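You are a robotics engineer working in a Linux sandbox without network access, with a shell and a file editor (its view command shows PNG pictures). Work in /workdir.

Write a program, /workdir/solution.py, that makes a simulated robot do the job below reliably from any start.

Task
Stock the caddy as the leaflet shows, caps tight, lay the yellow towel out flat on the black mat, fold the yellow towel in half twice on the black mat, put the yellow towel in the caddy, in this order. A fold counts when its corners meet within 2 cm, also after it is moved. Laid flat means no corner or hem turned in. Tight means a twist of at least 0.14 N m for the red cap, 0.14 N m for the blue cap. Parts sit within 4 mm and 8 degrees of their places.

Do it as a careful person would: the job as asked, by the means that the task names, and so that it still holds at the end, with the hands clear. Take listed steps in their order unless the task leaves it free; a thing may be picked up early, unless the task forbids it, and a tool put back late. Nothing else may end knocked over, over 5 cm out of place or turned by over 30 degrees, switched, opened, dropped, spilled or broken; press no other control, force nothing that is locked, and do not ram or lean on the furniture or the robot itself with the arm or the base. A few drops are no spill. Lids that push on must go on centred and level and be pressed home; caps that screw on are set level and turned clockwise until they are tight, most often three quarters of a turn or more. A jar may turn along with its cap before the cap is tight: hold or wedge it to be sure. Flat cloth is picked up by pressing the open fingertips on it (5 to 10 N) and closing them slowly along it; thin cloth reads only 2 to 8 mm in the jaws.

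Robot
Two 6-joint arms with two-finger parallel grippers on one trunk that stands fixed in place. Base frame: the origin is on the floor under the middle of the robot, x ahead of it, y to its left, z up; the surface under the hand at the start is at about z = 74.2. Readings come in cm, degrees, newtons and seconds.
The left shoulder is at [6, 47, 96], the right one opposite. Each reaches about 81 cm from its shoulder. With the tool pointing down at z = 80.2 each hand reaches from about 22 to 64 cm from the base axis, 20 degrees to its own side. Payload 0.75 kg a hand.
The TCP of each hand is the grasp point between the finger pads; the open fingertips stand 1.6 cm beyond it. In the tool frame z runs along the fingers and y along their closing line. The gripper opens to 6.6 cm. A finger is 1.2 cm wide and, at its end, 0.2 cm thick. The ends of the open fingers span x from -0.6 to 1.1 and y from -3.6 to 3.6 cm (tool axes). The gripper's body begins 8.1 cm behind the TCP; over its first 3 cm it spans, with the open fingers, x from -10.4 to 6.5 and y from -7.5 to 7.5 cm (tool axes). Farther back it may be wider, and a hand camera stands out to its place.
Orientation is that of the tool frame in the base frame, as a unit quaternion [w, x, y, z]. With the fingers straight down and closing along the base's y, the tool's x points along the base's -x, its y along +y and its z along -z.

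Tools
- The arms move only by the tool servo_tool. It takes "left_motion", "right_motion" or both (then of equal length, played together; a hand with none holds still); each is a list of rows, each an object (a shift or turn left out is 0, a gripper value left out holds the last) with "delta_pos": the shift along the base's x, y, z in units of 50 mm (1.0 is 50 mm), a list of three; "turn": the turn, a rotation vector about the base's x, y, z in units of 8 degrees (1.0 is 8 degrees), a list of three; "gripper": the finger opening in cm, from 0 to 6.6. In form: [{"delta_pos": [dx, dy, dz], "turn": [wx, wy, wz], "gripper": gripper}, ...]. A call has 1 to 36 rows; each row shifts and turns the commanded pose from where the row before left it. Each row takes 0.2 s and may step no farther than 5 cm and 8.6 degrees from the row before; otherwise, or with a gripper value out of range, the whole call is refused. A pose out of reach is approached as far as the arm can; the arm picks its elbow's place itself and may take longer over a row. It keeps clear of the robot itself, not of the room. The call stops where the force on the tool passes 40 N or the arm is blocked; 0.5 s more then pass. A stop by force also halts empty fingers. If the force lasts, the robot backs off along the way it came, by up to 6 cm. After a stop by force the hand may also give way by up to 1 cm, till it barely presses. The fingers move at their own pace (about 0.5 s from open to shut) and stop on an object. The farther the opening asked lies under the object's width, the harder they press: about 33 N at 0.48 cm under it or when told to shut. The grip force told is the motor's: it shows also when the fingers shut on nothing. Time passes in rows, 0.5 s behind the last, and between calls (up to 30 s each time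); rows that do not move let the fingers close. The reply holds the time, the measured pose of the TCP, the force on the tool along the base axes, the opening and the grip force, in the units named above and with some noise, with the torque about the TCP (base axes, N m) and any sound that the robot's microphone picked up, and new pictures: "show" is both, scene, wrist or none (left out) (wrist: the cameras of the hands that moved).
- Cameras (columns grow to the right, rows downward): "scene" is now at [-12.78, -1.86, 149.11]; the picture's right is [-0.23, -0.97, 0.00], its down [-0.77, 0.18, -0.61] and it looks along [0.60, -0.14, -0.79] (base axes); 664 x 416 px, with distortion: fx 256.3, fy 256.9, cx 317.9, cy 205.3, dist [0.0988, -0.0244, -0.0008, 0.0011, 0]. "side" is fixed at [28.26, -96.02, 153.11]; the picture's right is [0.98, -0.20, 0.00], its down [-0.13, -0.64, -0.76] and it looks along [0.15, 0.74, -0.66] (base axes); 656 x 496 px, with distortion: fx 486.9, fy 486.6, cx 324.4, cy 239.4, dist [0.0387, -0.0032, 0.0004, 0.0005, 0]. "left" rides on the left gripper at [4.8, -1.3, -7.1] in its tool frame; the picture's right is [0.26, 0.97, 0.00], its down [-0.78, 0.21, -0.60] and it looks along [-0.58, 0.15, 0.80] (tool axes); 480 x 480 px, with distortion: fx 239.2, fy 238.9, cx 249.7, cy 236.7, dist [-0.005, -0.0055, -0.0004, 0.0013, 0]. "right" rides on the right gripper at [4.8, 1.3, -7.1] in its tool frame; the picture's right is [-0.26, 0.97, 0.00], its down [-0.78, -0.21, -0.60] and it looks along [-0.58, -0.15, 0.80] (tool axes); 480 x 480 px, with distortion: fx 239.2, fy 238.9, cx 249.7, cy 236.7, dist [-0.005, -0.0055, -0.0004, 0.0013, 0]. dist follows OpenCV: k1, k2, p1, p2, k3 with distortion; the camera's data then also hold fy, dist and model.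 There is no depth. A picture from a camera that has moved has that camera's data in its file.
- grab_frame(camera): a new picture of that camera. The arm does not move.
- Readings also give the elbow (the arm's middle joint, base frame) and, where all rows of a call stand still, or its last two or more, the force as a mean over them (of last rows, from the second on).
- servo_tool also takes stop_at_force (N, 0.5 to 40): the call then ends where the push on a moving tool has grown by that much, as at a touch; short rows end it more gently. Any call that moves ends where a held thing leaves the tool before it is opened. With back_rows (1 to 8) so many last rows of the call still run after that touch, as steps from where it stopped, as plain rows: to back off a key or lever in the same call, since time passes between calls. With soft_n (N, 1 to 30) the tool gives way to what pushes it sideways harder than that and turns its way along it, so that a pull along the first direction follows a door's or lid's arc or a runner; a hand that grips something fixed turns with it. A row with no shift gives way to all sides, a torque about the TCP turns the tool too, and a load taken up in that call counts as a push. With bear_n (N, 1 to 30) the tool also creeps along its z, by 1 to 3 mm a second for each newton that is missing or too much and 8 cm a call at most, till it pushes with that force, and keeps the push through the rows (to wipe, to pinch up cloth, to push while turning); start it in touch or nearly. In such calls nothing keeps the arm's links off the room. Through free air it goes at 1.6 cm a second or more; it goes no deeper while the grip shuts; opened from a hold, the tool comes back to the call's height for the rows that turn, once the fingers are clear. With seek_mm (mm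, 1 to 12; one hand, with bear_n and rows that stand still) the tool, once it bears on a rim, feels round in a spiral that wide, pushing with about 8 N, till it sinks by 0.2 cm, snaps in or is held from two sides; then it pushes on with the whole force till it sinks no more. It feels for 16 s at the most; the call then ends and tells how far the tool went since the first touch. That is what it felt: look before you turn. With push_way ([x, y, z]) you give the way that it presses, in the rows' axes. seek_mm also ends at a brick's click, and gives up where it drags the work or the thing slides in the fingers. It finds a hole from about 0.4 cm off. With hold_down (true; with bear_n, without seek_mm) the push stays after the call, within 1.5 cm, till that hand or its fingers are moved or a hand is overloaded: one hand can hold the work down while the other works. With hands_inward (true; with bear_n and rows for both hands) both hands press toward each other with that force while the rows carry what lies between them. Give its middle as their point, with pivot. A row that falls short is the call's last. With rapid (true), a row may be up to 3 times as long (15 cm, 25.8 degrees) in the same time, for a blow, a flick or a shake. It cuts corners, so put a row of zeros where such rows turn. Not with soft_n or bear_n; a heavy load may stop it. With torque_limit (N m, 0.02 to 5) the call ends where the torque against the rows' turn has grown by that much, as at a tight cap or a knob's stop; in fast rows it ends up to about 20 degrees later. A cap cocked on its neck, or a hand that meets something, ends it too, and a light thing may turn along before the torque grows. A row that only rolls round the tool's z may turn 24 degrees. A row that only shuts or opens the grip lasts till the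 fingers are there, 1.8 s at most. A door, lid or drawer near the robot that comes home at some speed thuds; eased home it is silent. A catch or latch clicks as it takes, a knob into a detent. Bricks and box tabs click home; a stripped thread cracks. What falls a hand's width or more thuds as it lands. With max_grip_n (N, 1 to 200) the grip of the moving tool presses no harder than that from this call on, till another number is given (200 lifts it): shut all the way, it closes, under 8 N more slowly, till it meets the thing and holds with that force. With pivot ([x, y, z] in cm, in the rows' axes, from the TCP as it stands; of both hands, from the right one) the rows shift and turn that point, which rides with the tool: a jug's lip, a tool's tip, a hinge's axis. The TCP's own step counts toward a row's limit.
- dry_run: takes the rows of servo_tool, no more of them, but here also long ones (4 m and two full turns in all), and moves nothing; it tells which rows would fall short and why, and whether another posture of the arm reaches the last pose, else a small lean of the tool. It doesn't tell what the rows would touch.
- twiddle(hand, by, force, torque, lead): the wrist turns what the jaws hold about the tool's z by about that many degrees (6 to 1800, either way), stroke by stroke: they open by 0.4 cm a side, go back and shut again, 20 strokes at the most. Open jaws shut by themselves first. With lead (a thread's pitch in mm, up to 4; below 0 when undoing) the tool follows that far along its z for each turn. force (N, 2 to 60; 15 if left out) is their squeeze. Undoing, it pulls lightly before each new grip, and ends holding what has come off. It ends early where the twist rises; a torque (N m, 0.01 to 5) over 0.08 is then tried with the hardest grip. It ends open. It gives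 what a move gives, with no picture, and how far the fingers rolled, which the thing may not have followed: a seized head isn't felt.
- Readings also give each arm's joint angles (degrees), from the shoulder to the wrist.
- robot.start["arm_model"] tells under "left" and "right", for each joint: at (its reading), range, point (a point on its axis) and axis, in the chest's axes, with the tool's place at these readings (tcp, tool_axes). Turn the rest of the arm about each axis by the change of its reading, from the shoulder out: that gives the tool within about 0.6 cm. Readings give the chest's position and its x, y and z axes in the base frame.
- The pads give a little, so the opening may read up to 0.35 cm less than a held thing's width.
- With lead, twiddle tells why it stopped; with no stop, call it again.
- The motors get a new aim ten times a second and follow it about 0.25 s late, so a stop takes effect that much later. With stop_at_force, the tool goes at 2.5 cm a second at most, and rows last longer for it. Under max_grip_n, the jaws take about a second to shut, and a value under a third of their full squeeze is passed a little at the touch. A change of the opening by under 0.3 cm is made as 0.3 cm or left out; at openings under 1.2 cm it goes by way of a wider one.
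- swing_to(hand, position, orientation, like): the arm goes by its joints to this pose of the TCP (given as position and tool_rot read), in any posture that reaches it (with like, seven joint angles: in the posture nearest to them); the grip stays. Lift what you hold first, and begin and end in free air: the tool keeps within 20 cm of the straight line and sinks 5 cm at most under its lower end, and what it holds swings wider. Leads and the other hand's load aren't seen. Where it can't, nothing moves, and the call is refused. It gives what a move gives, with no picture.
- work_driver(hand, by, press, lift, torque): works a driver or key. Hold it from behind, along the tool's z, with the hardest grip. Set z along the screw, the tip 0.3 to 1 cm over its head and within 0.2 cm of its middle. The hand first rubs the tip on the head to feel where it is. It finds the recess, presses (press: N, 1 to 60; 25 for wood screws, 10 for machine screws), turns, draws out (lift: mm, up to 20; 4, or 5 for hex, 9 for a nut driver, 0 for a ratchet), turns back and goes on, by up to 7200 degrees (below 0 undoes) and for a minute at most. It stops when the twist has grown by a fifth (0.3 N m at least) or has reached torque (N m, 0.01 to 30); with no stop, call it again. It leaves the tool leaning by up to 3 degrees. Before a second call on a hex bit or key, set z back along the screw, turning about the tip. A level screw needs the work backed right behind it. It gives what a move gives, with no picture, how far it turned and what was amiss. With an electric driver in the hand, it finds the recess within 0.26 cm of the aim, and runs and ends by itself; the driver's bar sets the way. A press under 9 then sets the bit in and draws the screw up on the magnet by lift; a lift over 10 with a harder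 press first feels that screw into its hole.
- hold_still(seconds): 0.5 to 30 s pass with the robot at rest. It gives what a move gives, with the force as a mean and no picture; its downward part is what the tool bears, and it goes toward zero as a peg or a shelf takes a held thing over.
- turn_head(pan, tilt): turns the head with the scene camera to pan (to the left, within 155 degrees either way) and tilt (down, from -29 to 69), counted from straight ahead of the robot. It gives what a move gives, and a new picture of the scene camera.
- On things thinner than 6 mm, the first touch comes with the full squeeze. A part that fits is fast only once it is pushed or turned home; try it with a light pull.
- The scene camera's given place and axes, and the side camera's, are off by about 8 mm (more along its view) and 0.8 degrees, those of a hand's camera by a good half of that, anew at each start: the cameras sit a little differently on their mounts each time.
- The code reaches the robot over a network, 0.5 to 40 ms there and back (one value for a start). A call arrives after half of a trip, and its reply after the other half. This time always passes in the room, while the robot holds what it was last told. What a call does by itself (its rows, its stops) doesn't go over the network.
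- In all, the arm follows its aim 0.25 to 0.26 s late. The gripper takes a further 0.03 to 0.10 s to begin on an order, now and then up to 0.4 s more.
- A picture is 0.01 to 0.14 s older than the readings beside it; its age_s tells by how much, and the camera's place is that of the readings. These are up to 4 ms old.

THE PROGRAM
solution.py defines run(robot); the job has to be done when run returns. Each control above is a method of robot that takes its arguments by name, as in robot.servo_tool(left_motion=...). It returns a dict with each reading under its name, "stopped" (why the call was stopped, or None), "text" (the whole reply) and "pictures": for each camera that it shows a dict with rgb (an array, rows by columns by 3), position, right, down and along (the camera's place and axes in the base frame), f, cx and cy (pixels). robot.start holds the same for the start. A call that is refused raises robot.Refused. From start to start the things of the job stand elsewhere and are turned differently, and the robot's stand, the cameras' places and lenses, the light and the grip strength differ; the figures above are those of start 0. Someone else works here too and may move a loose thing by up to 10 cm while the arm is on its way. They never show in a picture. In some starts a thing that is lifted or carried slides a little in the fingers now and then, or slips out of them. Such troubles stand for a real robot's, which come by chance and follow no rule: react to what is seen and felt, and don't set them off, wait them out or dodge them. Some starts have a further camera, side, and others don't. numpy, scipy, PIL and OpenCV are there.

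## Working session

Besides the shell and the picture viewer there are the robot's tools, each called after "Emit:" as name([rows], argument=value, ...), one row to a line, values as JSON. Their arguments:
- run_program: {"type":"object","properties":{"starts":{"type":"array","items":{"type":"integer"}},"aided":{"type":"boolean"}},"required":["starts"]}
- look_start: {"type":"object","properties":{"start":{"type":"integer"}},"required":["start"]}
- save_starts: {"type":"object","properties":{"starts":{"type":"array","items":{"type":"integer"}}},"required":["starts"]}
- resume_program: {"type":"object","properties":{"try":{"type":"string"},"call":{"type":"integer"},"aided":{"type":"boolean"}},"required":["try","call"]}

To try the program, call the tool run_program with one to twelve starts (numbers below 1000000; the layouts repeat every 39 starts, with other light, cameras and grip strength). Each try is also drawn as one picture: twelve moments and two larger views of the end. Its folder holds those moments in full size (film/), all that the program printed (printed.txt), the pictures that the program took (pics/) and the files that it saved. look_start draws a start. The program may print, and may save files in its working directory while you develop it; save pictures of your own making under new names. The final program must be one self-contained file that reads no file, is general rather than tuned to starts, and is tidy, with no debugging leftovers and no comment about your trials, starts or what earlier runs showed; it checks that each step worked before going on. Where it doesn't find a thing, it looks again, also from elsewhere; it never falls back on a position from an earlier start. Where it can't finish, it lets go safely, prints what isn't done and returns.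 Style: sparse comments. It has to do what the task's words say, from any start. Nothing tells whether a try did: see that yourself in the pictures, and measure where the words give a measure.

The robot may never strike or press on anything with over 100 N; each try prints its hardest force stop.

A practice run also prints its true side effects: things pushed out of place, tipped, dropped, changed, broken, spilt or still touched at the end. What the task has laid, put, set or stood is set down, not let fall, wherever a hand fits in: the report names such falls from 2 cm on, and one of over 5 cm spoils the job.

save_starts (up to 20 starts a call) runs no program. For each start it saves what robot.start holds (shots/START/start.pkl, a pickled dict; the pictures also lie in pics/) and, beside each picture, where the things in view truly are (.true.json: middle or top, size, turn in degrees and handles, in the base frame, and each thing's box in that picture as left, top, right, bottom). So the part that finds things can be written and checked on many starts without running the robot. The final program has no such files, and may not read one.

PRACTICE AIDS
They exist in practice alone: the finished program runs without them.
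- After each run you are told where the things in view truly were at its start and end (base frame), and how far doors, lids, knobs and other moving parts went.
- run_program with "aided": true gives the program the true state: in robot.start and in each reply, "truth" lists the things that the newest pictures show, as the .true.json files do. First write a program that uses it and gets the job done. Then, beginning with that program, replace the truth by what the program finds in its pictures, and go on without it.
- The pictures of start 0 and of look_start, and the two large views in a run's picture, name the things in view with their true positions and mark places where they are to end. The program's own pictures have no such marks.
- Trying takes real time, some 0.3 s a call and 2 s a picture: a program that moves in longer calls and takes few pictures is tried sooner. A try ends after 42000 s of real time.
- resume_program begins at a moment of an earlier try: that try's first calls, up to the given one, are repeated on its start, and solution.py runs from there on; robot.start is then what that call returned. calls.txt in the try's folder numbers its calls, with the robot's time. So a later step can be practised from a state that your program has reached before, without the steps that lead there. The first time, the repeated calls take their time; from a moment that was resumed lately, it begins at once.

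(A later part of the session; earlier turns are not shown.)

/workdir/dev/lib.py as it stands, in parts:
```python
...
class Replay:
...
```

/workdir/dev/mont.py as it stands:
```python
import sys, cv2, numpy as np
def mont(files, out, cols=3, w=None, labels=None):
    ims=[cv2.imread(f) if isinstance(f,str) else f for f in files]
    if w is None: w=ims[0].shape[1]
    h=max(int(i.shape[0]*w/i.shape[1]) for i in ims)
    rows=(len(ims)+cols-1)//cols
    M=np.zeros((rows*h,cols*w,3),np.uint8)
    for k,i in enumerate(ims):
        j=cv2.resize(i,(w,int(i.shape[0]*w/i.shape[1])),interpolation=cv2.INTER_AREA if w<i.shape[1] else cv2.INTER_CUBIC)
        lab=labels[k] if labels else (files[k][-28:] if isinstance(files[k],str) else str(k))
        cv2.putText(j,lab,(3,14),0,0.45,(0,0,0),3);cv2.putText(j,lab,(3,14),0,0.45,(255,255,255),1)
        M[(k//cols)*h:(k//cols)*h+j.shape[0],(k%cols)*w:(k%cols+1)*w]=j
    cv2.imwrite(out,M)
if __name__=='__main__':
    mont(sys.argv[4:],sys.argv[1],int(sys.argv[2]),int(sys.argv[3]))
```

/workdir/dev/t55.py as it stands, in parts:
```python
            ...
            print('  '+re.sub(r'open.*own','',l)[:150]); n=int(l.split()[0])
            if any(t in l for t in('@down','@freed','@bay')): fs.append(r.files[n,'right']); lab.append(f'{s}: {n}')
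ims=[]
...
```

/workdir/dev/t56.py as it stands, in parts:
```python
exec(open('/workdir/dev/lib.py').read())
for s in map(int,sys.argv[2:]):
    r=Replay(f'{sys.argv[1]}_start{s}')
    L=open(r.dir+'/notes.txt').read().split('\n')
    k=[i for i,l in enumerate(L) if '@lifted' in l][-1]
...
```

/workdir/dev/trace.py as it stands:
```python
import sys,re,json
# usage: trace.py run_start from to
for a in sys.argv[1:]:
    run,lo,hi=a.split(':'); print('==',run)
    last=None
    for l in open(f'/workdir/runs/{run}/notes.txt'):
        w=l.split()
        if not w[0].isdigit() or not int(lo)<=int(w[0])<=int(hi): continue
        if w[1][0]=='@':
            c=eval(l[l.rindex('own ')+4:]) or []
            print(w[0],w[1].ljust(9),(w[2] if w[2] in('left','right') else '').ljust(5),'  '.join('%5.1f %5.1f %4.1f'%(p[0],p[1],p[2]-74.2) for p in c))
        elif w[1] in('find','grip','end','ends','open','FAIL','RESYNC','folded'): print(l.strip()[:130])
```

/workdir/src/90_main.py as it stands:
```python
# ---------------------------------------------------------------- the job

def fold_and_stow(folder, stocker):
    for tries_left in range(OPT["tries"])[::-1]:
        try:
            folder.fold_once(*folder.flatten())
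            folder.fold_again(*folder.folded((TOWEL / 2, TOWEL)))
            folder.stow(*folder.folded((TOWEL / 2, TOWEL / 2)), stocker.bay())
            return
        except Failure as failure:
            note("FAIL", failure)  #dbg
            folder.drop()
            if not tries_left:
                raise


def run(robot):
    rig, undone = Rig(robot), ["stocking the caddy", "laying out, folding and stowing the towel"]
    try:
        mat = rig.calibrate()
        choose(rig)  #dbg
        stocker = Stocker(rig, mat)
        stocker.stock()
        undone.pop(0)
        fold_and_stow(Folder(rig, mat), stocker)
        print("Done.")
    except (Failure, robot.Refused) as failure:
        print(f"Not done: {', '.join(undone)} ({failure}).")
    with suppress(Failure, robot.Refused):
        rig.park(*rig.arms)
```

```bash
cd /workdir && python3 dev/t54.py 041 27 33 34 36 37 | cut -c1-160; sed -n 1,200p src/20_vision.py
```

```text
27
  531 @survey 300.06  [[50.1,-21.6,74.4],[50.7,-21.2,74.3],[49.5,-22.6,75.3],[49.8,-22.2,76.0]]
  534 find bunch [49.89 -21.75 74.40] [-0.86 1.00 0.00] 0.53 132.18
  539 pressed [-0.07 -0.01 -0.51] [48.31 -19.74 74.71]
  541 @shut right  [[50.4,-21.5,74.4],[50.7,-21.2,74.3],[49.1,-22.8,76.4],[49.3,-22.6,76.4]]
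  542 grip [-1.58 2.01 0.00] 0.43 32.80
  544 @peeled 9.49  [[48.2,-21.1,79.5],[50.7,-21.2,74.3],[47.3,-22.4,81.8],[47.4,-22.4,81.4]]
   tilt y -0.5 lean 3.3 [ 48.31 -19.74  74.71] [-1.4, -0.9, 13.1] 668.9 6.6
   tilt y 0.1 lean 3.4 [ 48.19 -19.93  74.81] [-2.9, -1.6, 9.8] 671.6 0.43
33
  723 @survey 300.88  [[51.4,-21.0,75.0],[51.4,-21.1,75.1],[49.5,-21.3,74.9],[50.8,-21.2,74.8]]
  726 find bunch [51.38 -20.82 74.40] [-1.12 -0.32 0.00] -1.27 100.93
  731 pressed [-0.18 -0.13 -0.29] [49.74 -18.85 74.50]
  733 @shut right  [[50.9,-20.5,75.9],[51.2,-19.9,77.0],[50.6,-20.5,76.7],[50.4,-20.8,75.4]]
  734 grip [-1.64 1.97 0.00] 0.51 24.10
  736 @peeled 0.17  [[48.9,-20.1,81.4],[49.2,-19.5,82.4],[48.5,-20.1,82.2],[48.1,-20.5,79.3]]
   tilt y -0.5 lean 3.4 [ 49.74 -18.85  74.5 ] [-8.0, -6.0, 11.9] 921.4 6.6
   tilt y -1.2 lean 3.6 [ 50.05 -18.54  74.45] [-6.3, -4.3, 11.2] 924.1 0.51
34
  727 @survey 284.81  [[51.6,-22.3,74.3],[49.4,-22.3,75.3],[52.5,-22.6,74.9],[50.8,-23.6,74.6]]
  730 find bunch [52.11 -22.87 74.40] [-1.14 -0.62 0.00] -1.96 104.77
  735 pressed [-0.08 -0.02 -0.20] [50.08 -21.33 74.41]
  737 @shut right  [[51.7,-22.6,74.5],[50.2,-21.5,75.8],[52.7,-21.6,75.4],[51.0,-22.8,75.9]]
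  738 grip [-2.03 1.54 0.00] 0.40 29.30
  740 @peeled 0.00  [[49.3,-22.5,80.2],[47.9,-21.5,81.5],[50.4,-21.4,81.0],[48.9,-22.7,81.5]]
   tilt y 0.1 lean 3.3 [ 50.08 -21.33  74.41] [-13.3, -8.4, 15.3] 902.6 6.59
   tilt y -0.4 lean 3.8 [ 50.41 -21.21  74.43] [-4.0, -4.0, 10.9] 905.3 0.4
36
  606 @survey 295.56  [[51.2,-19.9,75.6],[52.1,-19.5,74.3],[51.8,-19.4,74.5],[50.7,-19.7,75.5]]
  609 find bunch [51.65 -20.17 74.40] [-0.10 0.33 0.00] -1.20 113.09
  614 pressed [-0.13 -0.17 -0.40] [50.02 -18.09 74.60]
  616 @shut right  [[49.7,-18.2,77.9],[52.1,-19.5,74.3],[52.0,-18.9,75.5],[50.4,-18.6,76.4]]
  617 grip [-1.62 2.07 0.00] 0.46 26.00
  619 @peeled 10.05  [[47.9,-18.1,83.3],[52.1,-19.5,74.3],[50.1,-18.8,80.2],[48.4,-18.4,81.8]]
   tilt y -0.7 lean 3.3 [ 50.02 -18.09  74.6 ] [-10.5, -7.4, 14.0] 772.6 6.6
   tilt y -0.7 lean 3.3 [ 50.17 -18.05  74.64] [-5.3, -4.3, 9.7] 775.3 0.48
37
  599 @survey 285.12  [[50.8,-20.4,74.7],[50.3,-19.7,76.0],[50.9,-19.6,74.3],[50.8,-19.9,74.6]]
  602 find bunch [51.31 -19.75 74.40] [-0.44 0.25 0.00] 0.65 87.18
  607 pressed [-0.10 -0.02 -0.28] [49.61 -17.85 74.48]
  609 @shut right  [[50.6,-19.1,75.5],[48.9,-18.6,77.1],[50.3,-18.8,74.4],[50.5,-18.9,75.4]]
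  610 grip [-1.70 1.90 0.00] 0.74 13.60
  612 @peeled 0.00  [[48.9,-18.9,81.2],[47.2,-18.6,83.0],[48.3,-18.7,80.1],[48.6,-18.8,81.1]]
   tilt y -0.1 lean 3.0 [ 49.61 -17.85  74.48] [-15.0, -12.2, 16.0] 757.3 6.61
   tilt y -0.2 lean 2.9 [ 49.65 -17.84  74.48] [-4.7, -3.0, 10.9] 763.0 0.76
# ---------------------------------------------------------------- pictures

def colour_cast(rgb):
    """The camera's tint, taken from the dark grey things in a picture."""
    pixels = cv2.blur(rgb, (3, 3)).reshape(-1, 3)[::5].astype(np.float32)
    tint = np.log(pixels + 4)
    tint -= tint.mean(1, keepdims=True)
    tint = tint[(pixels.mean(1) > 20) & (pixels.mean(1) < 100)]
    cast = np.zeros(3, np.float32)
    for tolerance in (0.2, 0.1, 0.06):
        cast = np.median(tint[abs(tint - cast).max(1) < tolerance], 0)
    return cast


class View:
    """A picture, the pose of its camera, and maps of how much each pixel is of each colour."""

    def __init__(self, picture, pose, cast):
        self.pose = pose
        self.K = np.array([[picture["f"], 0, picture["cx"]],
                           [0, picture.get("fy", picture["f"]), picture["cy"]], [0, 0, 1.0]])
        self.dist = np.array(picture.get("dist", [0.0] * 5), float)
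        rgb = cv2.GaussianBlur(picture["rgb"].astype(np.float32), (0, 0), 0.7)
        self.rgb = rgb = (rgb + 4) / np.exp(cast)
        self.clear = np.ones(rgb.shape[:2], np.float32)
        r, g, b = rgb[..., 0], rgb[..., 1], rgb[..., 2]
        warm, cool, light = np.log(r / g), np.log(b / g), rgb.mean(2)
        self.share = {
            "green": ramp(np.minimum(-0.55 * warm, -cool), 0.04, 0.11),
            "yellow": ramp(-cool, 0.3, 0.55) * ramp(warm, -0.2, -0.05) * ramp(warm, 0.65, 0.45),
            "red": ramp(warm, 0.2, 0.45) * ramp(cool, -0.55, -0.35),
            "blue": ramp(cool, 0.12, 0.28),
        }
        plain = 1 - np.minimum(sum(self.share.values()), 1)
        self.share["white"] = plain * ramp(light, 105, 140)
        self.share["dark"] = plain - self.share["white"]
        self.field = {"light": light, "white": rgb.min(2), "red": r - (g + b) / 2, "blue": b - (r + g) / 2,
                      "yellow": (r + g) / 2 - b, "not green": (r + b) / 2 - g, "shade": -light}

    def project(self, points, pose=None):
        c = (pose or self.pose).local(np.atleast_2d(points))
        depth = np.maximum(c[..., 2], 1e-3)
        x, y = c[..., 0] / depth, c[..., 1] / depth
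        k1, k2, p1, p2, k3 = self.dist
        r2 = np.minimum(x * x + y * y, 3.0)
        scale = 1 + r2 * (k1 + r2 * (k2 + r2 * k3))
        u = x * scale + 2 * p1 * x * y + p2 * (r2 + 2 * x * x)
        v = y * scale + p1 * (r2 + 2 * y * y) + 2 * p2 * x * y
        return np.stack([u * self.K[0, 0] + self.K[0, 2], v * self.K[1, 1] + self.K[1, 2]], -1)

    def rays(self, pixels):
        flat = cv2.undistortPointsIter(np.asarray(pixels, float).reshape(-1, 1, 2), self.K, self.dist,
                                       None, None, (3, 30, 1e-8)).reshape(-1, 2)
        return np.column_stack([flat, np.ones(len(flat))]) @ self.pose.R.T

    def on_plane(self, pixels, z):
        rays = self.rays(pixels)
        return self.pose.p + rays * ((z - self.pose.p[2]) / rays[:, 2])[:, None]

    def hide(self, points, margin):
        mask = np.zeros(self.clear.shape, np.uint8)
        pixels = np.clip(self.project(points), -4000, 4000).astype(np.int32)
        cv2.fillConvexPoly(mask, cv2.convexHull(pixels), 1)
        self.clear[cv2.dilate(mask, np.ones((2 * margin + 1,) * 2)) > 0] = 0

    def hide_fingers(self, hand, width):
        back = FINGER[[1, 2]] + 2.75 * (FINGER[[0, 3]] - FINGER[[1, 2]])
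        for side in (1, -1):
            self.hide(hand.at((np.vstack([FINGER, back]) + vec(0, width / 2, 0)) * vec(1, side, 1)), 4)


class Chart:
    """A grid on the table, onto which pictures are laid as if seen from above."""

    def __init__(self, low, high, cell):
        self.low, self.cell = vec(*low[:2]), cell
        axes = [np.arange(low[i], high[i], cell) for i in (0, 1)]
        self.xy = np.stack(np.meshgrid(*axes, indexing="ij"), -1)

    def lay(self, view, image, z):
        points = np.dstack([self.xy, np.full(self.xy.shape[:2], z)])
        pixels = np.clip(view.project(points), -9, 9999).astype(np.float32)
        return cv2.remap((image * view.clear).astype(np.float32), pixels, None, cv2.INTER_LINEAR)

    def mean(self, image, outer, inner=-1.0):
        reach = int(outer / self.cell) + 1
        radius = np.hypot(*np.mgrid[-reach:reach + 1, -reach:reach + 1]) * self.cell
        kernel = ((radius <= outer) & (radius > inner)).astype(np.float32)
        return cv2.filter2D(image, -1, kernel / kernel.sum(), borderType=cv2.BORDER_CONSTANT)

    def peak(self, score):
        index = np.unravel_index(score.argmax(), score.shape)
        return self.xy[index], float(score[index])

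    def distance(self, point):
        return np.linalg.norm(self.xy - point[:2], axis=2)


WORKTOP = Chart((14, -88), (72, 58), 0.4)


# ---------------------------------------------------------------- fitting outlines to edges

def outline(view, field, points, pose=None):
    """An edge with `field` high on its left, as (view, field, pixels, outward normals)."""
    pixels = view.project(points, pose)
    along = np.gradient(pixels, axis=0)
    along /= np.linalg.norm(along, axis=1, keepdims=True) + 1e-9
    return view, field, pixels, np.column_stack([-along[:, 1], along[:, 0]])


def silhouette(view, field, points, count=60):
    pixels, normals = view.project(points), circle(1, count=count)[:, :2]
    return view, field, pixels[(pixels @ normals.T).argmax(0)], normals


def edge_hits(view, field, pixels, normals, reach):
    steps = np.arange(-reach, reach + 0.01, 0.5)
    probes = pixels[:, None] + normals[:, None] * steps[None, :, None]
    where = [probes[..., 1], probes[..., 0]]
    fall = -np.gradient(map_coordinates(view.field[field], where, order=1, mode="nearest"), axis=1)
    clear = map_coordinates(view.clear, where, order=0) > 0
    fall[~clear] = 0
    rows, best = np.arange(len(pixels)), np.clip(fall.argmax(1), 1, len(steps) - 2)
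    before, top, after = (fall[rows, best + k] for k in (-1, 0, 1))
    offset = steps[best] + 0.5 * np.clip(0.5 * (before - after) / (before - 2 * top + after - 1e-9), -1, 1)
    return pixels + normals * offset[:, None], top > 1.2, clear[:, len(steps) // 2]


def fit_edges(model, spread, reaches):
    """Finds the parameters, near zero, at which model(parameters) lies on the pictures' edges.

    Also returns the share of the visible outline that found its edge."""
    spread = np.array(spread, float)
    x = np.zeros(len(spread))
    for reach in reaches:
        edges = model(x)
        normals = np.vstack([edge[3] for edge in edges])
        hits, found, visible = map(np.concatenate, zip(*(edge_hits(*edge, reach) for edge in edges)))
        scale = max(reach / 6, 0.4)

        def misses(trial):
            return ((np.vstack([edge[2] for edge in model(trial)]) - hits) * normals).sum(1)[found]

        for _ in range(4):
            miss = misses(x)
            slopes = np.column_stack([misses(x + step) - miss for step in np.diag(spread * 0.01)]) / 0.01
            weighted = slopes.T / (scale ** 2 + miss ** 2) * 0.2
            x = x - spread * np.linalg.solve(weighted @ slopes + np.eye(len(x)), weighted @ miss + x / spread)
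    return x, float((abs(misses(x)) < 1.3).sum() / max(visible.sum(), 20))


def fit_mount(view, width):
    """Where a hand's camera truly sits, from the fingers in its picture (view in the tool frame)."""
    def model(shift):
        camera, edges = view.pose.shifted(start + shift), []
        for side in (1, -1):
            corners = ((FINGER + vec(0, width / 2, 0)) * vec(1, side, 1))[::side]
            for a, b, count in zip(corners, corners[1:], (14, 5, 14)):
                edges.append(outline(view, "shade", line(a, b, count, 1.1 / count), camera))
        return edges

    light = np.log(cv2.GaussianBlur(view.field["light"], (0, 0), 1.3) + 10)
    slope = np.dstack([cv2.Sobel(light, cv2.CV_32F, 1, 0), cv2.Sobel(light, cv2.CV_32F, 0, 1)])
    shifts = np.mgrid[-36:37:2, -36:37:2].reshape(2, -1).T
    start, options = np.zeros(3), []
    for depth in np.arange(-1.8, 1.81, 0.2):
        edges = model(view.pose.R[:, 2] * depth)
        pixels, normals = (np.vstack([edge[k] for edge in edges]) for k in (2, 3))
        q = np.clip(np.round(pixels + shifts[:, None]).astype(int), 0, vec(*light.shape[::-1]).astype(int) - 1)
        score = np.clip((slope[q[..., 1], q[..., 0]] * normals).sum(2), -0.6, 0.6).sum(1)
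        across = -shifts[score.argmax()] / view.K[0, 0] * (9.3 - depth)
        options.append((score.max(), view.pose.R @ vec(*across, depth)))
    start = max(options, key=lambda option: option[0])[1]
    return view.pose.shifted(start + fit_edges(model, [0.5] * 3, (7, 5, 3, 2.5))[0])


# ---------------------------------------------------------------- finding the rigid things

def spot_mat(view):
    chart = Chart((10, -75), (100, 40), 0.5)
    green, dark = (chart.lay(view, view.share[k], MAT_TOP) for k in ("green", "dark"))
    rows, columns = (int(side / chart.cell) for side in MAT_SIZE)

    def box(image, grow):
        size = (columns + grow, rows + grow)
        return cv2.boxFilter(image, -1, size, normalize=False, borderType=cv2.BORDER_CONSTANT)

    rim = 8 * (rows + columns)
    place, score = chart.peak((box(green, 8) - box(green, 0)) / rim + (box(dark - green, 0) - box(dark - green, -8)) / rim)
    return upright(at_height(place, MAT_TOP)) if score > 0.6 else None


def mat_edges(view, mat, camera):
    corners = mat.at(np.array([[-1, -1, 0], [1, -1, 0], [1, 1, 0], [-1, 1, 0]]) * vec(*MAT_SIZE, 0) / 2)
    return [outline(view, "not green", line(corners[k - 1], corners[k], 40), camera) for k in range(4)]


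def spot_wells(view, chart=WORKTOP):
    scores = {}
```

View /workdir/v/a.png

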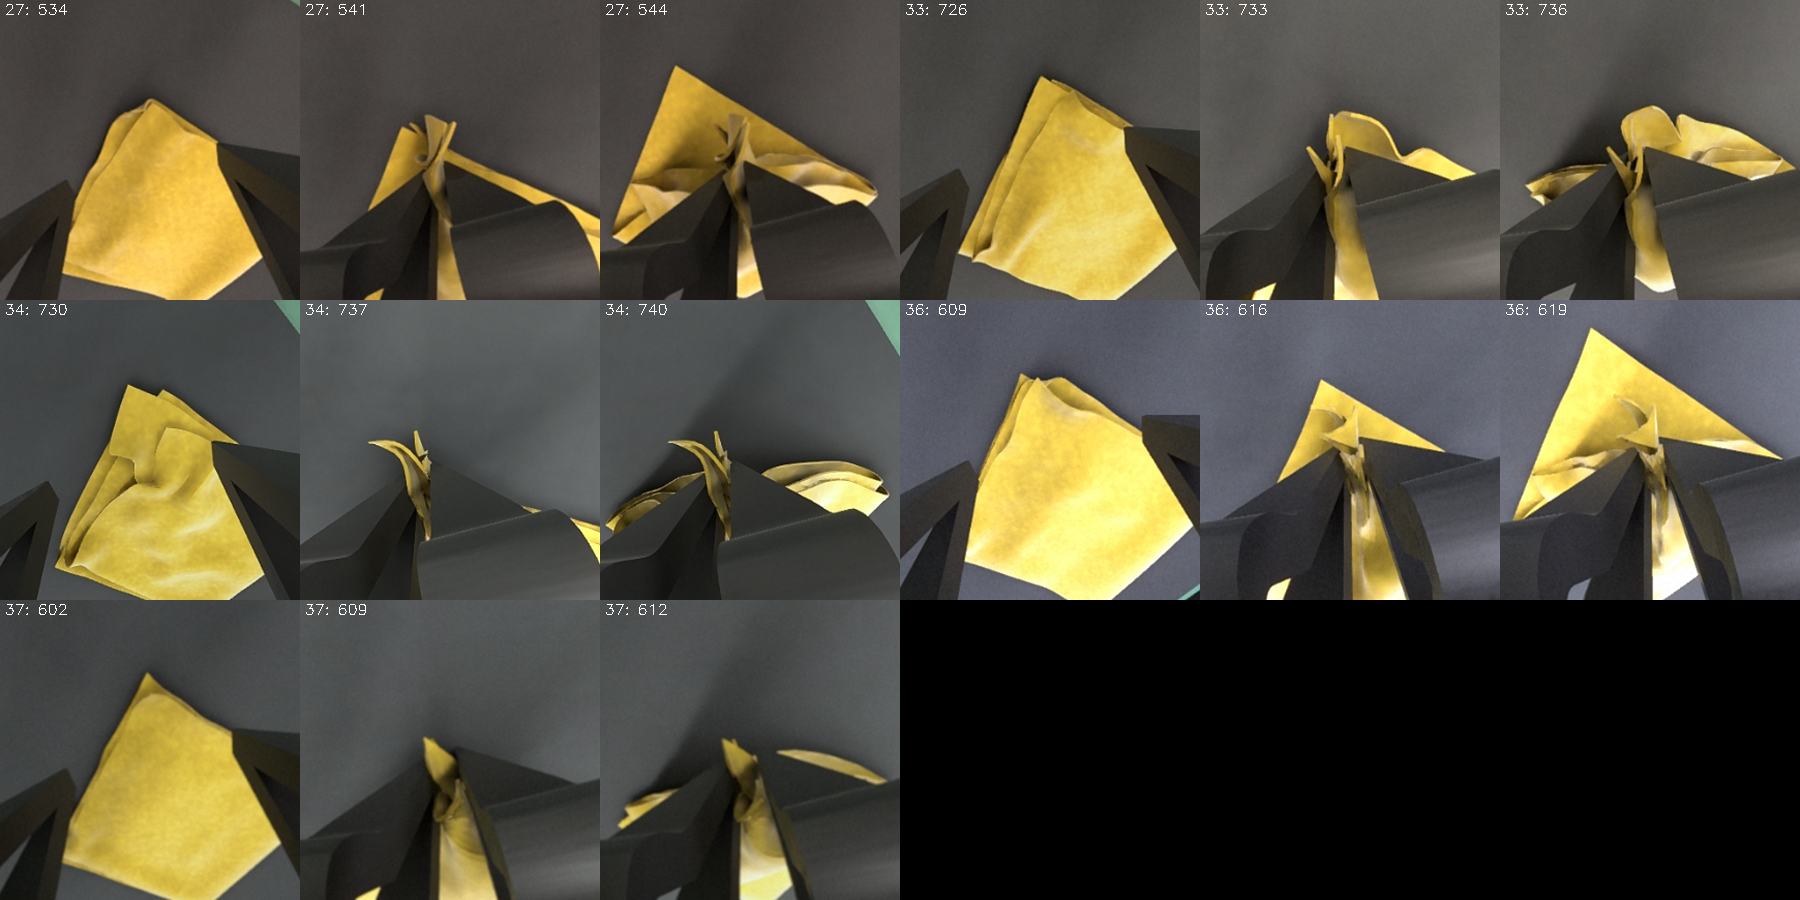

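```bash
cd /workdir && cat > dev/t57.py <<'E'
exec(open('/workdir/dev/lib.py').read())
ims=[]
for s in map(int,sys.argv[2:]):
    r=Replay(f'{sys.argv[1]}_start{s}')
    L=open(r.dir+'/notes.txt').read().split('\n')
    k=[i for i,l in enumerate(L) if '@lifted' in l][-1]
    ns=[]
    for l in L[k:]:
        if '@leant' in l: ns.append(int(l.split()[0]))
        if ' find square' in l: ns.append(int(l.split()[0]))
        if '@ironed' in l: ns.append(int(l.split()[0]))
        if ' state ' in l: print(s,l[:110]); break
    for n in ns[:3]:
        im=cv2.resize(cv2.imread(r.files[n,'right'])[20:400,50:430],(300,300),interpolation=cv2.INTER_AREA); cv2.putText(im,f'{s}: {n}',(4,14),0,.5,(255,255,255),1); ims.append(im)
ims+=[0*ims[0]]*(-len(ims)%6)
cv2.imwrite('v/a.png',np.vstack([np.hstack(ims[i:i+6]) for i in range(0,len(ims),6)]))
E
python3 dev/t57.py 041 7 9 22 24 32 35 27 33 36 37
```

```text
7 529 state 305.50 -5.91 [16.32 16.28 15.60 16.59] 1.50 True 671.10 [36.25 -20.00] [52.50 -21.00] [54.25 -5.50] 
9 624 state 294.50 6.12 [15.63 16.10 15.42 15.82] 1.39 True 777.60 [38.00 -21.50] [54.00 -19.75] [51.75 -4.50] [
22 753 state 326.19 6.34 [13.83 16.25 16.52 18.74] 2.54 True 944.30 [35.00 -19.00] [51.25 -18.75] [52.00 -2.25] [
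24 541 state 298.69 -2.20 [16.07 16.78 17.26 14.75] 1.05 True 683.40 [35.75 -21.00] [52.50 -22.00] [52.00 -4.75] 
32 548 state 279.44 4.09 [15.66 15.70 14.58 16.32] 1.50 True 709.90 [38.00 -17.75] [53.50 -15.25] [52.00 -0.75] [
35 530 state 266.25 1.43 [15.82 15.01 15.51 16.00] 0.71 True 683.70 [37.75 -18.25] [52.75 -17.75] [52.25 -2.25] [
27 531 state 300.06 -5.31 [16.05 16.16 17.03 15.80] 1.39 True 659.30 [34.75 -20.50] [50.75 -22.75] [51.75 -5.75] 
33 723 state 300.88 0.00 [16.26 17.03 15.01 17.00] 0.98 True 911.90 [35.50 -21.50] [52.50 -20.50] [52.00 -5.50] [
36 606 state 295.56 -1.85 [16.07 15.78 16.77 15.00] 1.19 True 763.00 [36.00 -19.50] [51.75 -20.50] [52.50 -3.75] 
37 599 state 285.12 -1.17 [16.07 16.78 15.76 15.80] 0.92 True 747.60 [35.00 -19.00] [51.75 -20.00] [52.25 -4.25] 
```

View /workdir/v/a.png

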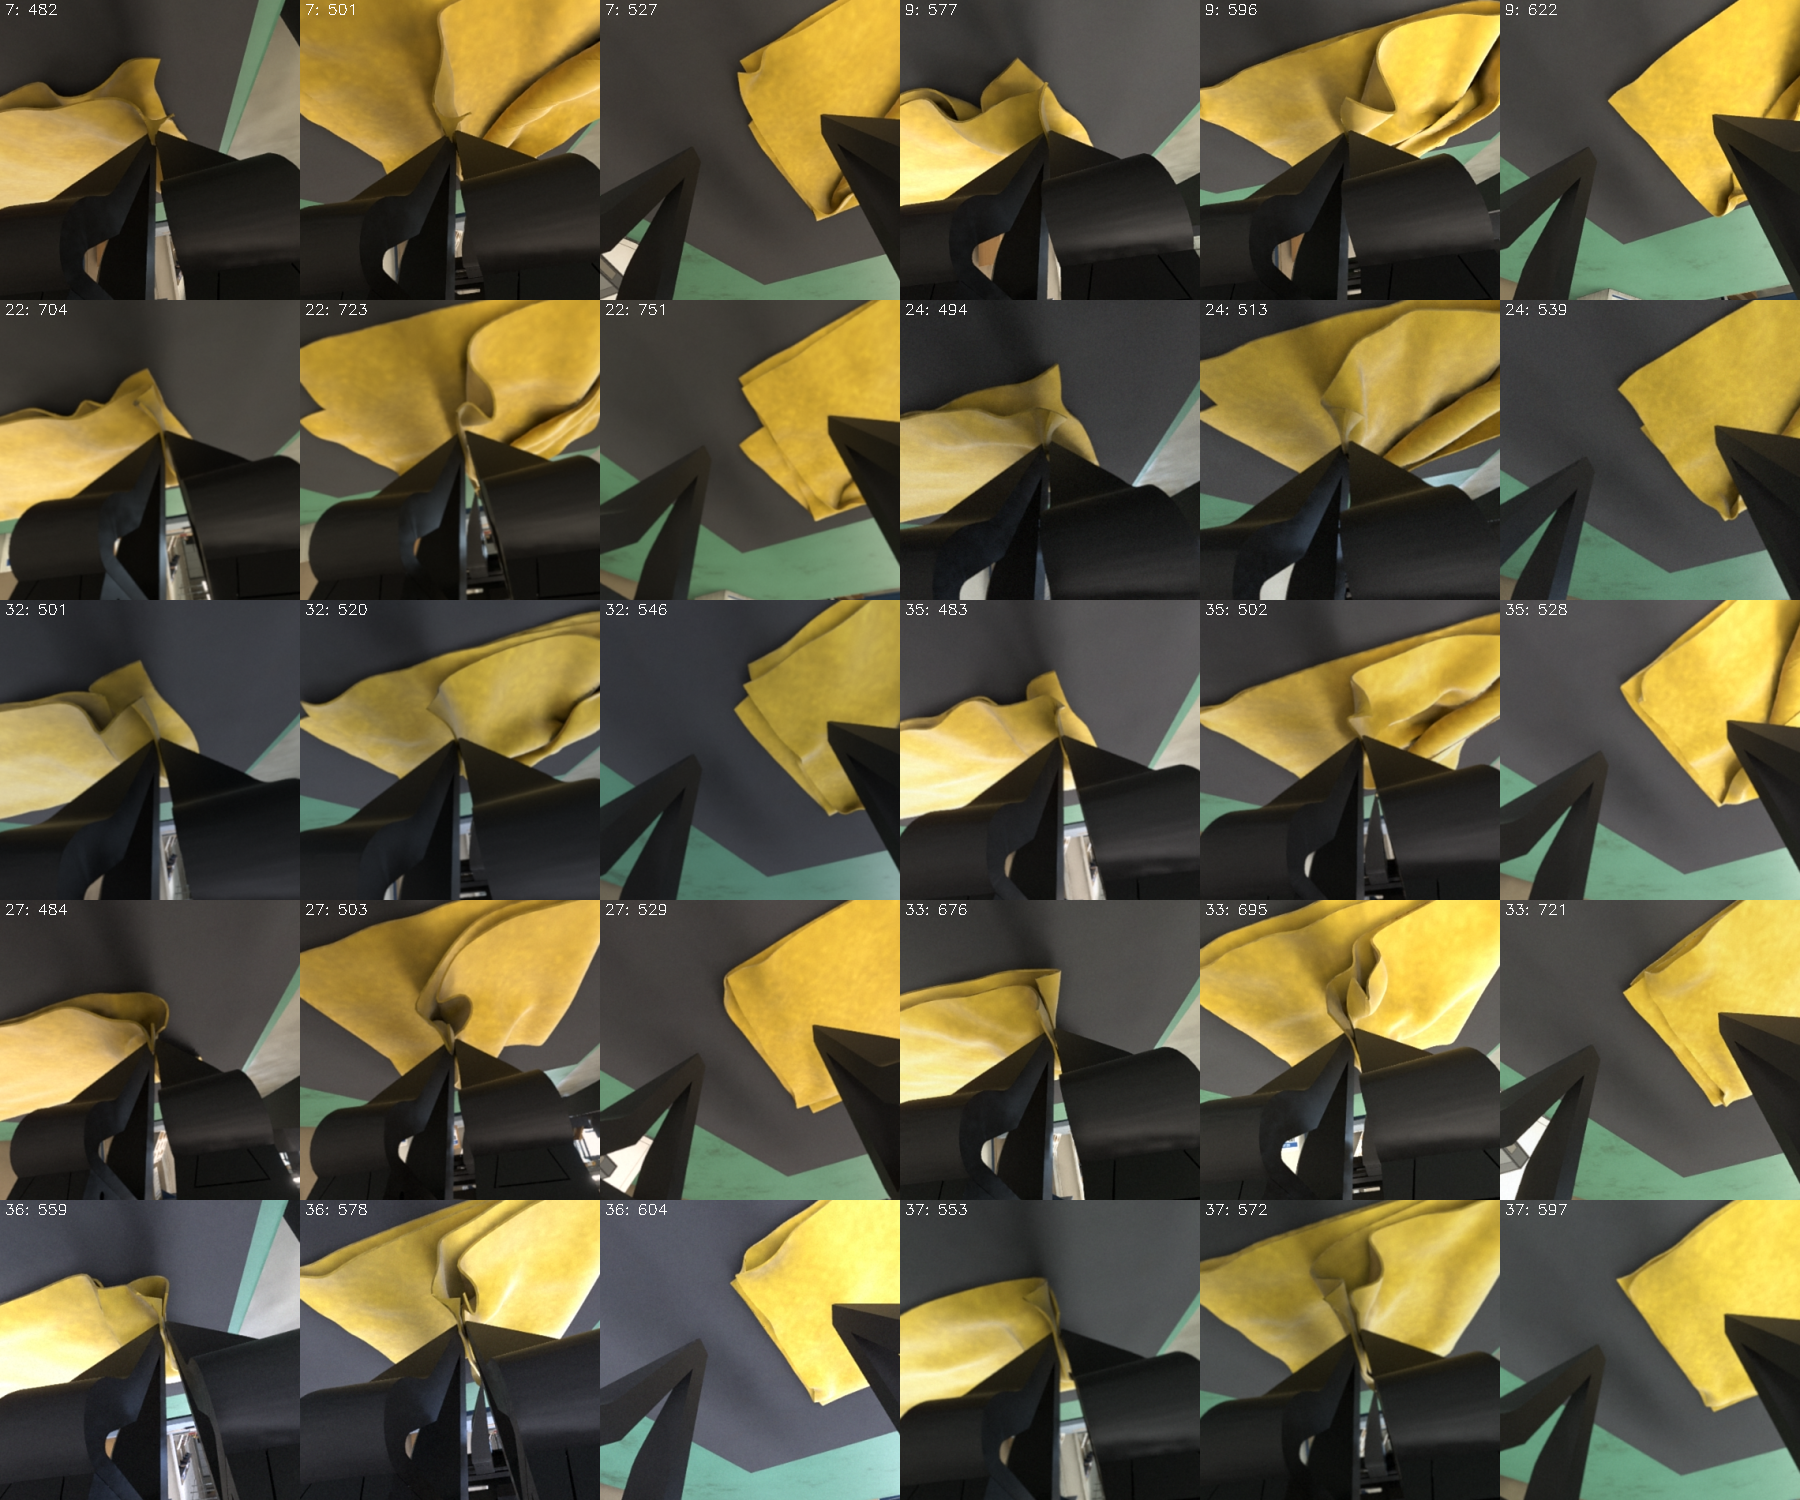

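```bash
cd /workdir && cat dev/t55.py; python3 dev/t55.py 041 37 34 33 | cut -c1-170; python3 dev/trace.py 041_start37:599:640 041_start34:727:770; cat dev/mock.py | head -80
```

```text
exec(open('/workdir/dev/lib.py').read())
import re
fs=[];lab=[]
for s in map(int,sys.argv[2:]):
    r=Replay(f'{sys.argv[1]}_start{s}')
    L=open(r.dir+'/notes.txt').read().split('\n')
    k=[i for i,l in enumerate(L) if '@peeled' in l][-1]
    print(s)
    for l in L[k:]:
        if '@' in l:
            print('  '+re.sub(r'open.*own','',l)[:150]); n=int(l.split()[0])
            if any(t in l for t in('@down','@freed','@bay')): fs.append(r.files[n,'right']); lab.append(f'{s}: {n}')
ims=[]
for f,l in zip(fs,lab):
    im=cv2.resize(cv2.imread(f)[20:340,90:410],(400,400),interpolation=cv2.INTER_CUBIC); cv2.putText(im,l,(4,14),0,.5,(255,255,255),1); ims.append(im)
cv2.imwrite('v/a.png',np.vstack([np.hstack(ims[i:i+3]) for i in range(0,len(ims),3)]))
37
  612 @peeled 0.00  [[48.9,-18.9,81.2],[47.2,-18.6,83.0],[48.3,-18.7,80.1],[48.6,-18.8,81.1]]
  615 @hang   [[32.3,-37.7,97.9],[30.6,-37.4,99.3],[31.8,-37.5,96.5],[32.0,-37.5,97.5]]
  619 @down right  [[45.3,-51.2,76.6],[43.6,-50.8,78.1],[44.8,-50.9,75.2],[45.0,-51.0,76.2]]
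  622 @freed right  [[45.7,-50.8,74.7],[45.4,-50.9,76.8],[45.8,-49.4,74.6],[45.8,-49.7,75.1]]
  624 @bay right  [[45.7,-50.8,74.7],[45.4,-50.9,76.8],[45.8,-49.4,74.6],[45.8,-49.7,75.1]]
  626 @survey 167.62  [[45.7,-50.8,74.7],[45.4,-50.9,76.8],[45.8,-49.4,74.6],[45.8,-49.7,75.1]]
34
  740 @peeled 0.00  [[49.3,-22.5,80.2],[47.9,-21.5,81.5],[50.4,-21.4,81.0],[48.9,-22.7,81.5]]
  743 @hang   [[31.9,-38.4,96.1],[30.6,-37.2,97.4],[33.1,-37.6,96.9],[31.3,-38.6,97.4]]
  747 @down right  [[45.0,-51.5,75.0],[43.8,-50.3,76.3],[46.2,-50.7,75.9],[44.5,-51.7,76.3]]
  750 @freed right  [[44.8,-51.5,74.5],[44.3,-50.9,76.0],[46.8,-51.2,74.6],[44.9,-52.0,75.5]]
  752 @bay right  [[44.8,-51.5,74.5],[44.3,-50.9,76.0],[46.8,-51.2,74.6],[44.9,-52.0,75.5]]
  754 @survey 175.69  [[44.8,-51.5,74.5],[44.3,-50.9,76.0],[46.8,-51.2,74.6],[44.9,-52.0,75.5]]
33
  736 @peeled 0.17  [[48.9,-20.1,81.4],[49.2,-19.5,82.4],[48.5,-20.1,82.2],[48.1,-20.5,79.3]]
  739 @hang   [[31.8,-38.8,97.5],[32.1,-38.2,98.6],[31.4,-38.7,98.4],[31.2,-38.9,95.8]]
  743 @down right  [[45.2,-51.8,76.5],[45.4,-51.2,77.6],[44.8,-51.8,77.3],[41.0,-50.8,74.8]]
  746 @freed right  [[45.1,-52.7,76.4],[45.7,-52.1,77.1],[44.8,-52.5,77.5],[40.7,-50.8,74.5]]
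  748 @bay right  [[45.1,-52.7,76.4],[45.7,-52.1,77.1],[44.8,-52.5,77.5],[40.7,-50.8,74.5]]
  750 @survey 176.06  [[45.1,-52.7,76.4],[45.7,-52.1,77.1],[44.8,-52.5,77.5],[40.7,-50.8,74.5]]
== 041_start37
599 @survey          50.8 -20.4  0.5   50.3 -19.7  1.8   50.9 -19.6  0.1   50.8 -19.9  0.4
602 find bunch [51.31 -19.75 74.40] [-0.44 0.25 0.00] 0.65 87.18
609 @shut     right  50.6 -19.1  1.3   48.9 -18.6  2.9   50.3 -18.8  0.2   50.5 -18.9  1.2
610 grip [-1.70 1.90 0.00] 0.74 13.60
612 @peeled          48.9 -18.9  7.0   47.2 -18.6  8.8   48.3 -18.7  5.9   48.6 -18.8  6.9
615 @hang            32.3 -37.7 23.7   30.6 -37.4 25.1   31.8 -37.5 22.3   32.0 -37.5 23.3
619 @down     right  45.3 -51.2  2.4   43.6 -50.8  3.9   44.8 -50.9  1.0   45.0 -51.0  2.0
620 open [0.10 -0.20 0.19]
622 @freed    right  45.7 -50.8  0.5   45.4 -50.9  2.6   45.8 -49.4  0.4   45.8 -49.7  0.9
624 @bay      right  45.7 -50.8  0.5   45.4 -50.9  2.6   45.8 -49.4  0.4   45.8 -49.7  0.9
626 @survey          45.7 -50.8  0.5   45.4 -50.9  2.6   45.8 -49.4  0.4   45.8 -49.7  0.9
== 041_start34
727 @survey          51.6 -22.3  0.1   49.4 -22.3  1.1   52.5 -22.6  0.7   50.8 -23.6  0.4
730 find bunch [52.11 -22.87 74.40] [-1.14 -0.62 0.00] -1.96 104.77
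737 @shut     right  51.7 -22.6  0.3   50.2 -21.5  1.6   52.7 -21.6  1.2   51.0 -22.8  1.7
738 grip [-2.03 1.54 0.00] 0.40 29.30
740 @peeled          49.3 -22.5  6.0   47.9 -21.5  7.3   50.4 -21.4  6.8   48.9 -22.7  7.3
743 @hang            31.9 -38.4 21.9   30.6 -37.2 23.2   33.1 -37.6 22.7   31.3 -38.6 23.2
747 @down     right  45.0 -51.5  0.8   43.8 -50.3  2.1   46.2 -50.7  1.7   44.5 -51.7  2.1
748 open [0.21 -0.10 0.01]
750 @freed    right  44.8 -51.5  0.3   44.3 -50.9  1.8   46.8 -51.2  0.4   44.9 -52.0  1.3
752 @bay      right  44.8 -51.5  0.3   44.3 -50.9  1.8   46.8 -51.2  0.4   44.9 -52.0  1.3
754 @survey          44.8 -51.5  0.3   44.3 -50.9  1.8   46.8 -51.2  0.4   44.9 -52.0  1.3
import sys
exec(open('/workdir/dev/lib.py').read())
from scipy.spatial.transform import Rotation as Ro
S0=shot(0)
def _hand():
    P=[[x,y,z] for x in np.linspace(-10.4,7,18) for y in np.linspace(-7.5,7.5,16) for z in(-8.1,-9.5,-11.1,-13) if x in(-10.4,7) or abs(y)==7.5 or z==-8.1]
    P+=[[5*np.cos(a),5*np.sin(a),z] for a in np.linspace(0,6.2,20) for z in np.arange(-24,-12,2.)]
    P+=[[x,y,z] for z in np.arange(-8,1.7,1.) for x in(-1,1) for y in(-3.5,0,3.5)]
    return np.array(P)
HANDP=_hand()
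from scipy.spatial import cKDTree
def gap(a,b):
    return 99 if norm(a.p-b.p)>35 else cKDTree(a.at(HANDP)).query(b.at(HANDP))[0].min()
class Mock:
    Refused=RuntimeError
    def __init__(self,mat,seed,S=32.,N=15):
        self.rng=rng=np.random.default_rng(seed); self.mat=mat; self.N=N; self.clock=0.; self.film=[]; self.gap=(99,)
        g=np.mgrid[0:N,0:N].reshape(2,-1).T*S/(N-1); self.uv=g; idx=np.arange(N*N).reshape(N,N)
        E=[(idx[:-1],idx[1:],1),(idx[:,:-1],idx[:,1:],1),(idx[:-1,:-1],idx[1:,1:],.7),(idx[1:,:-1],idx[:-1,1:],.7),(idx[:-2],idx[2:],.08),(idx[:,:-2],idx[:,2:],.08)]
        self.a=np.concatenate([e[0].ravel() for e in E]); self.b=np.concatenate([e[1].ravel() for e in E]); self.k=np.concatenate([np.full(e[0].size,e[2]) for e in E])
        self.l=np.linalg.norm(g[self.a]-g[self.b],axis=1)
        self.quads=np.stack([idx[:-1,:-1],idx[1:,:-1],idx[1:,1:],idx[:-1,1:]],-1).reshape(-1,4); self.cs=[idx[0,0],idx[-1,0],idx[-1,-1],idx[0,-1]]
        u,v=(g[:,0]+g[:,1]-S)/2**.5,(g[:,0]-g[:,1])/2**.5
        self.x=np.column_stack([56+v*.3+np.sin(u/3+rng.random()*6),25+u*.6,77+2*np.sin(v*.9)+rng.random(N*N)*.3]); self.v=0*self.x
        self.arms={'left':Arm('left',1),'right':Arm('right',-1)}; self.pose={n:a.parked for n,a in self.arms.items()}; self.w={n:6.6 for n in self.arms}; self.att={n:None for n in self.arms}
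        self.mount={n:rawpose_rel(n) for n in self.arms}
        for _ in range(40): self.step()
        self.start=self.reply()
    def step(self,dt=.025):
        x0=self.x.copy(); self.v[:,2]-=981*dt*.6; self.v*=.9; x=self.x+self.v*dt; n=len(x); push=np.zeros(n)
        for it in range(14):
            d=x[self.b]-x[self.a]; L=np.linalg.norm(d,axis=1)+1e-9; c=d*((L-self.l)/L*self.k*.27)[:,None]
            for j in range(3): x[:,j]+=np.bincount(self.a,c[:,j],n)-np.bincount(self.b,c[:,j],n)
            for nme,at in self.att.items():
                if at is not None:
                    tip=self.pose[nme].at(TIP); r=x-tip; L=np.linalg.norm(r,axis=1)+1e-9; x=tip+r*np.minimum(1,at[1]/L)[:,None]
            pen=np.maximum(74.35-x[:,2],0); x[:,2]+=pen; t=x[:,:2]-x0[:,:2]; L=np.linalg.norm(t,axis=1)+1e-9; push+=pen*.8; use=np.minimum(L,push); push-=use; x[:,:2]-=t*(use/L)[:,None]
        self.v=(x-x0)/dt; self.x=x; self.clock+=dt
    def reply(self,pics={}):
        r={'stopped':None,'text':'','clock':self.clock,'pictures':pics,'truth':[{'name':'yellow towel','own_corners':self.x[self.cs].round(1).tolist(),'top_z':round(self.x[:,2].max(),1)}]}
        for n,p in self.pose.items():
            q=Ro.from_matrix(p.R).as_quat(); r[n+'_position']=p.p.tolist(); r[n+'_tool_rot']=[q[3],*q[:3]]; r[n+'_grip_width']=self.w[n] if self.att[n] is None else .25; r[n+'_finger_force']=0; r[n+'_ft_force']=r[n+'_torque']=[0,0,0]
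        if all(a is not None for a in self.att.values()) and self.pose['left'].p[2]>100:
            D=np.linalg.norm(self.uv[self.att['left'][0]].mean(0)-self.uv[self.att['right'][0]].mean(0)); d=self.pose['left'].at(TIP)-self.pose['right'].at(TIP); e=max(norm(d)-D,0)*.35*unit(d)
            r['left_position']=(self.pose['left'].p-e).tolist(); r['right_position']=(self.pose['right'].p+e).tolist()
        return r
    def servo_tool(self,left_motion=None,right_motion=None,**o):
        M={n:m for n,m in(('left',left_motion),('right',right_motion)) if m}
        assert len({len(m) for m in M.values()})==1 and len(next(iter(M.values())))<=36
        for k in range(len(next(iter(M.values())))):
            for s in range(8):
                for n,m in M.items():
                    d,t=np.array(m[k].get('delta_pos',[0,0,0]))*5,np.array(m[k].get('turn',[0,0,0]))*8; assert norm(d)<=5*(3 if o.get('rapid') else 1) and norm(t)<=8.6*(3 if o.get('rapid') else 1)
                    self.pose[n]=self.pose[n].nudged(np.r_[d,t]/8)
                if any(a is not None for a in self.att.values()) or abs(self.v).max()>3: self.step()
                else: self.clock+=.025
            for n,m in M.items():
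                q=self.arms[n].joints(self.pose[n])
                if not(-97<q[1]<72 and 20<q[2]<170 and abs(q[4])<124 and abs(q[5])<172) or norm(self.arms[n].forward(q).p-self.pose[n].p)>.1: print('!! limit',n,q,self.pose[n].p)
                w=m[k].get('gripper')
                if w is not None:
                    if w==0 and self.w[n]>0:
                        d=np.linalg.norm((self.x-self.pose[n].at(TIP))[:,:2],axis=1); near=np.where(d<max(1.6,d.min()+.01))[0]
                        if d.min()<2.2 and self.pose[n].at(TIP)[2]<76.5: self.att[n]=(near,np.maximum((np.linalg.norm(self.uv[:,None]-self.uv[near],axis=2)+d[near]*.5).min(1),.01))
                    if w>0: self.att[n]=None
                    self.w[n]=w
            g=gap(self.pose['left'],self.pose['right'])
            if g<self.gap[0]: self.gap=(g,self.pose['left'].p,self.pose['right'].p)
        for _ in range(20): self.step()
        return self.reply()
    def grab_frame(self,camera):
        p=dict(S0['pictures'][camera]); pose=SCENE if camera=='scene' else self.pose[camera].carry(self.mount[camera])
        v=View({**p,'rgb':p['rgb'][:2,:2]},pose,np.zeros(3)); im=np.zeros_like(p['rgb']); im[:]=(72,100,84)
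        def poly(pts,col):
            if (pose.local(pts)[:,2]>1).all(): cv2.fillConvexPoly(im,(np.clip(v.project(pts),-3000,3000)*16).astype(np.int32),col,cv2.LINE_AA,4)
        for i in range(6):
            for j in range(6): poly(self.mat.at((np.array([[0,0,0],[1,0,0],[1,1,0],[0,1,0]])+vec(i-3,j-3,0))/6*vec(42,44,0)),(60,60,60))
        for q in self.quads: poly(self.x[q],(200,170,70))
        if camera=='scene': self.film.append(im[80:400,120:520,::-1].copy())
        p.update(rgb=im,position=pose.p,right=pose.R[:,0],down=pose.R[:,1],along=pose.R[:,2]); return self.reply({camera:p})
```

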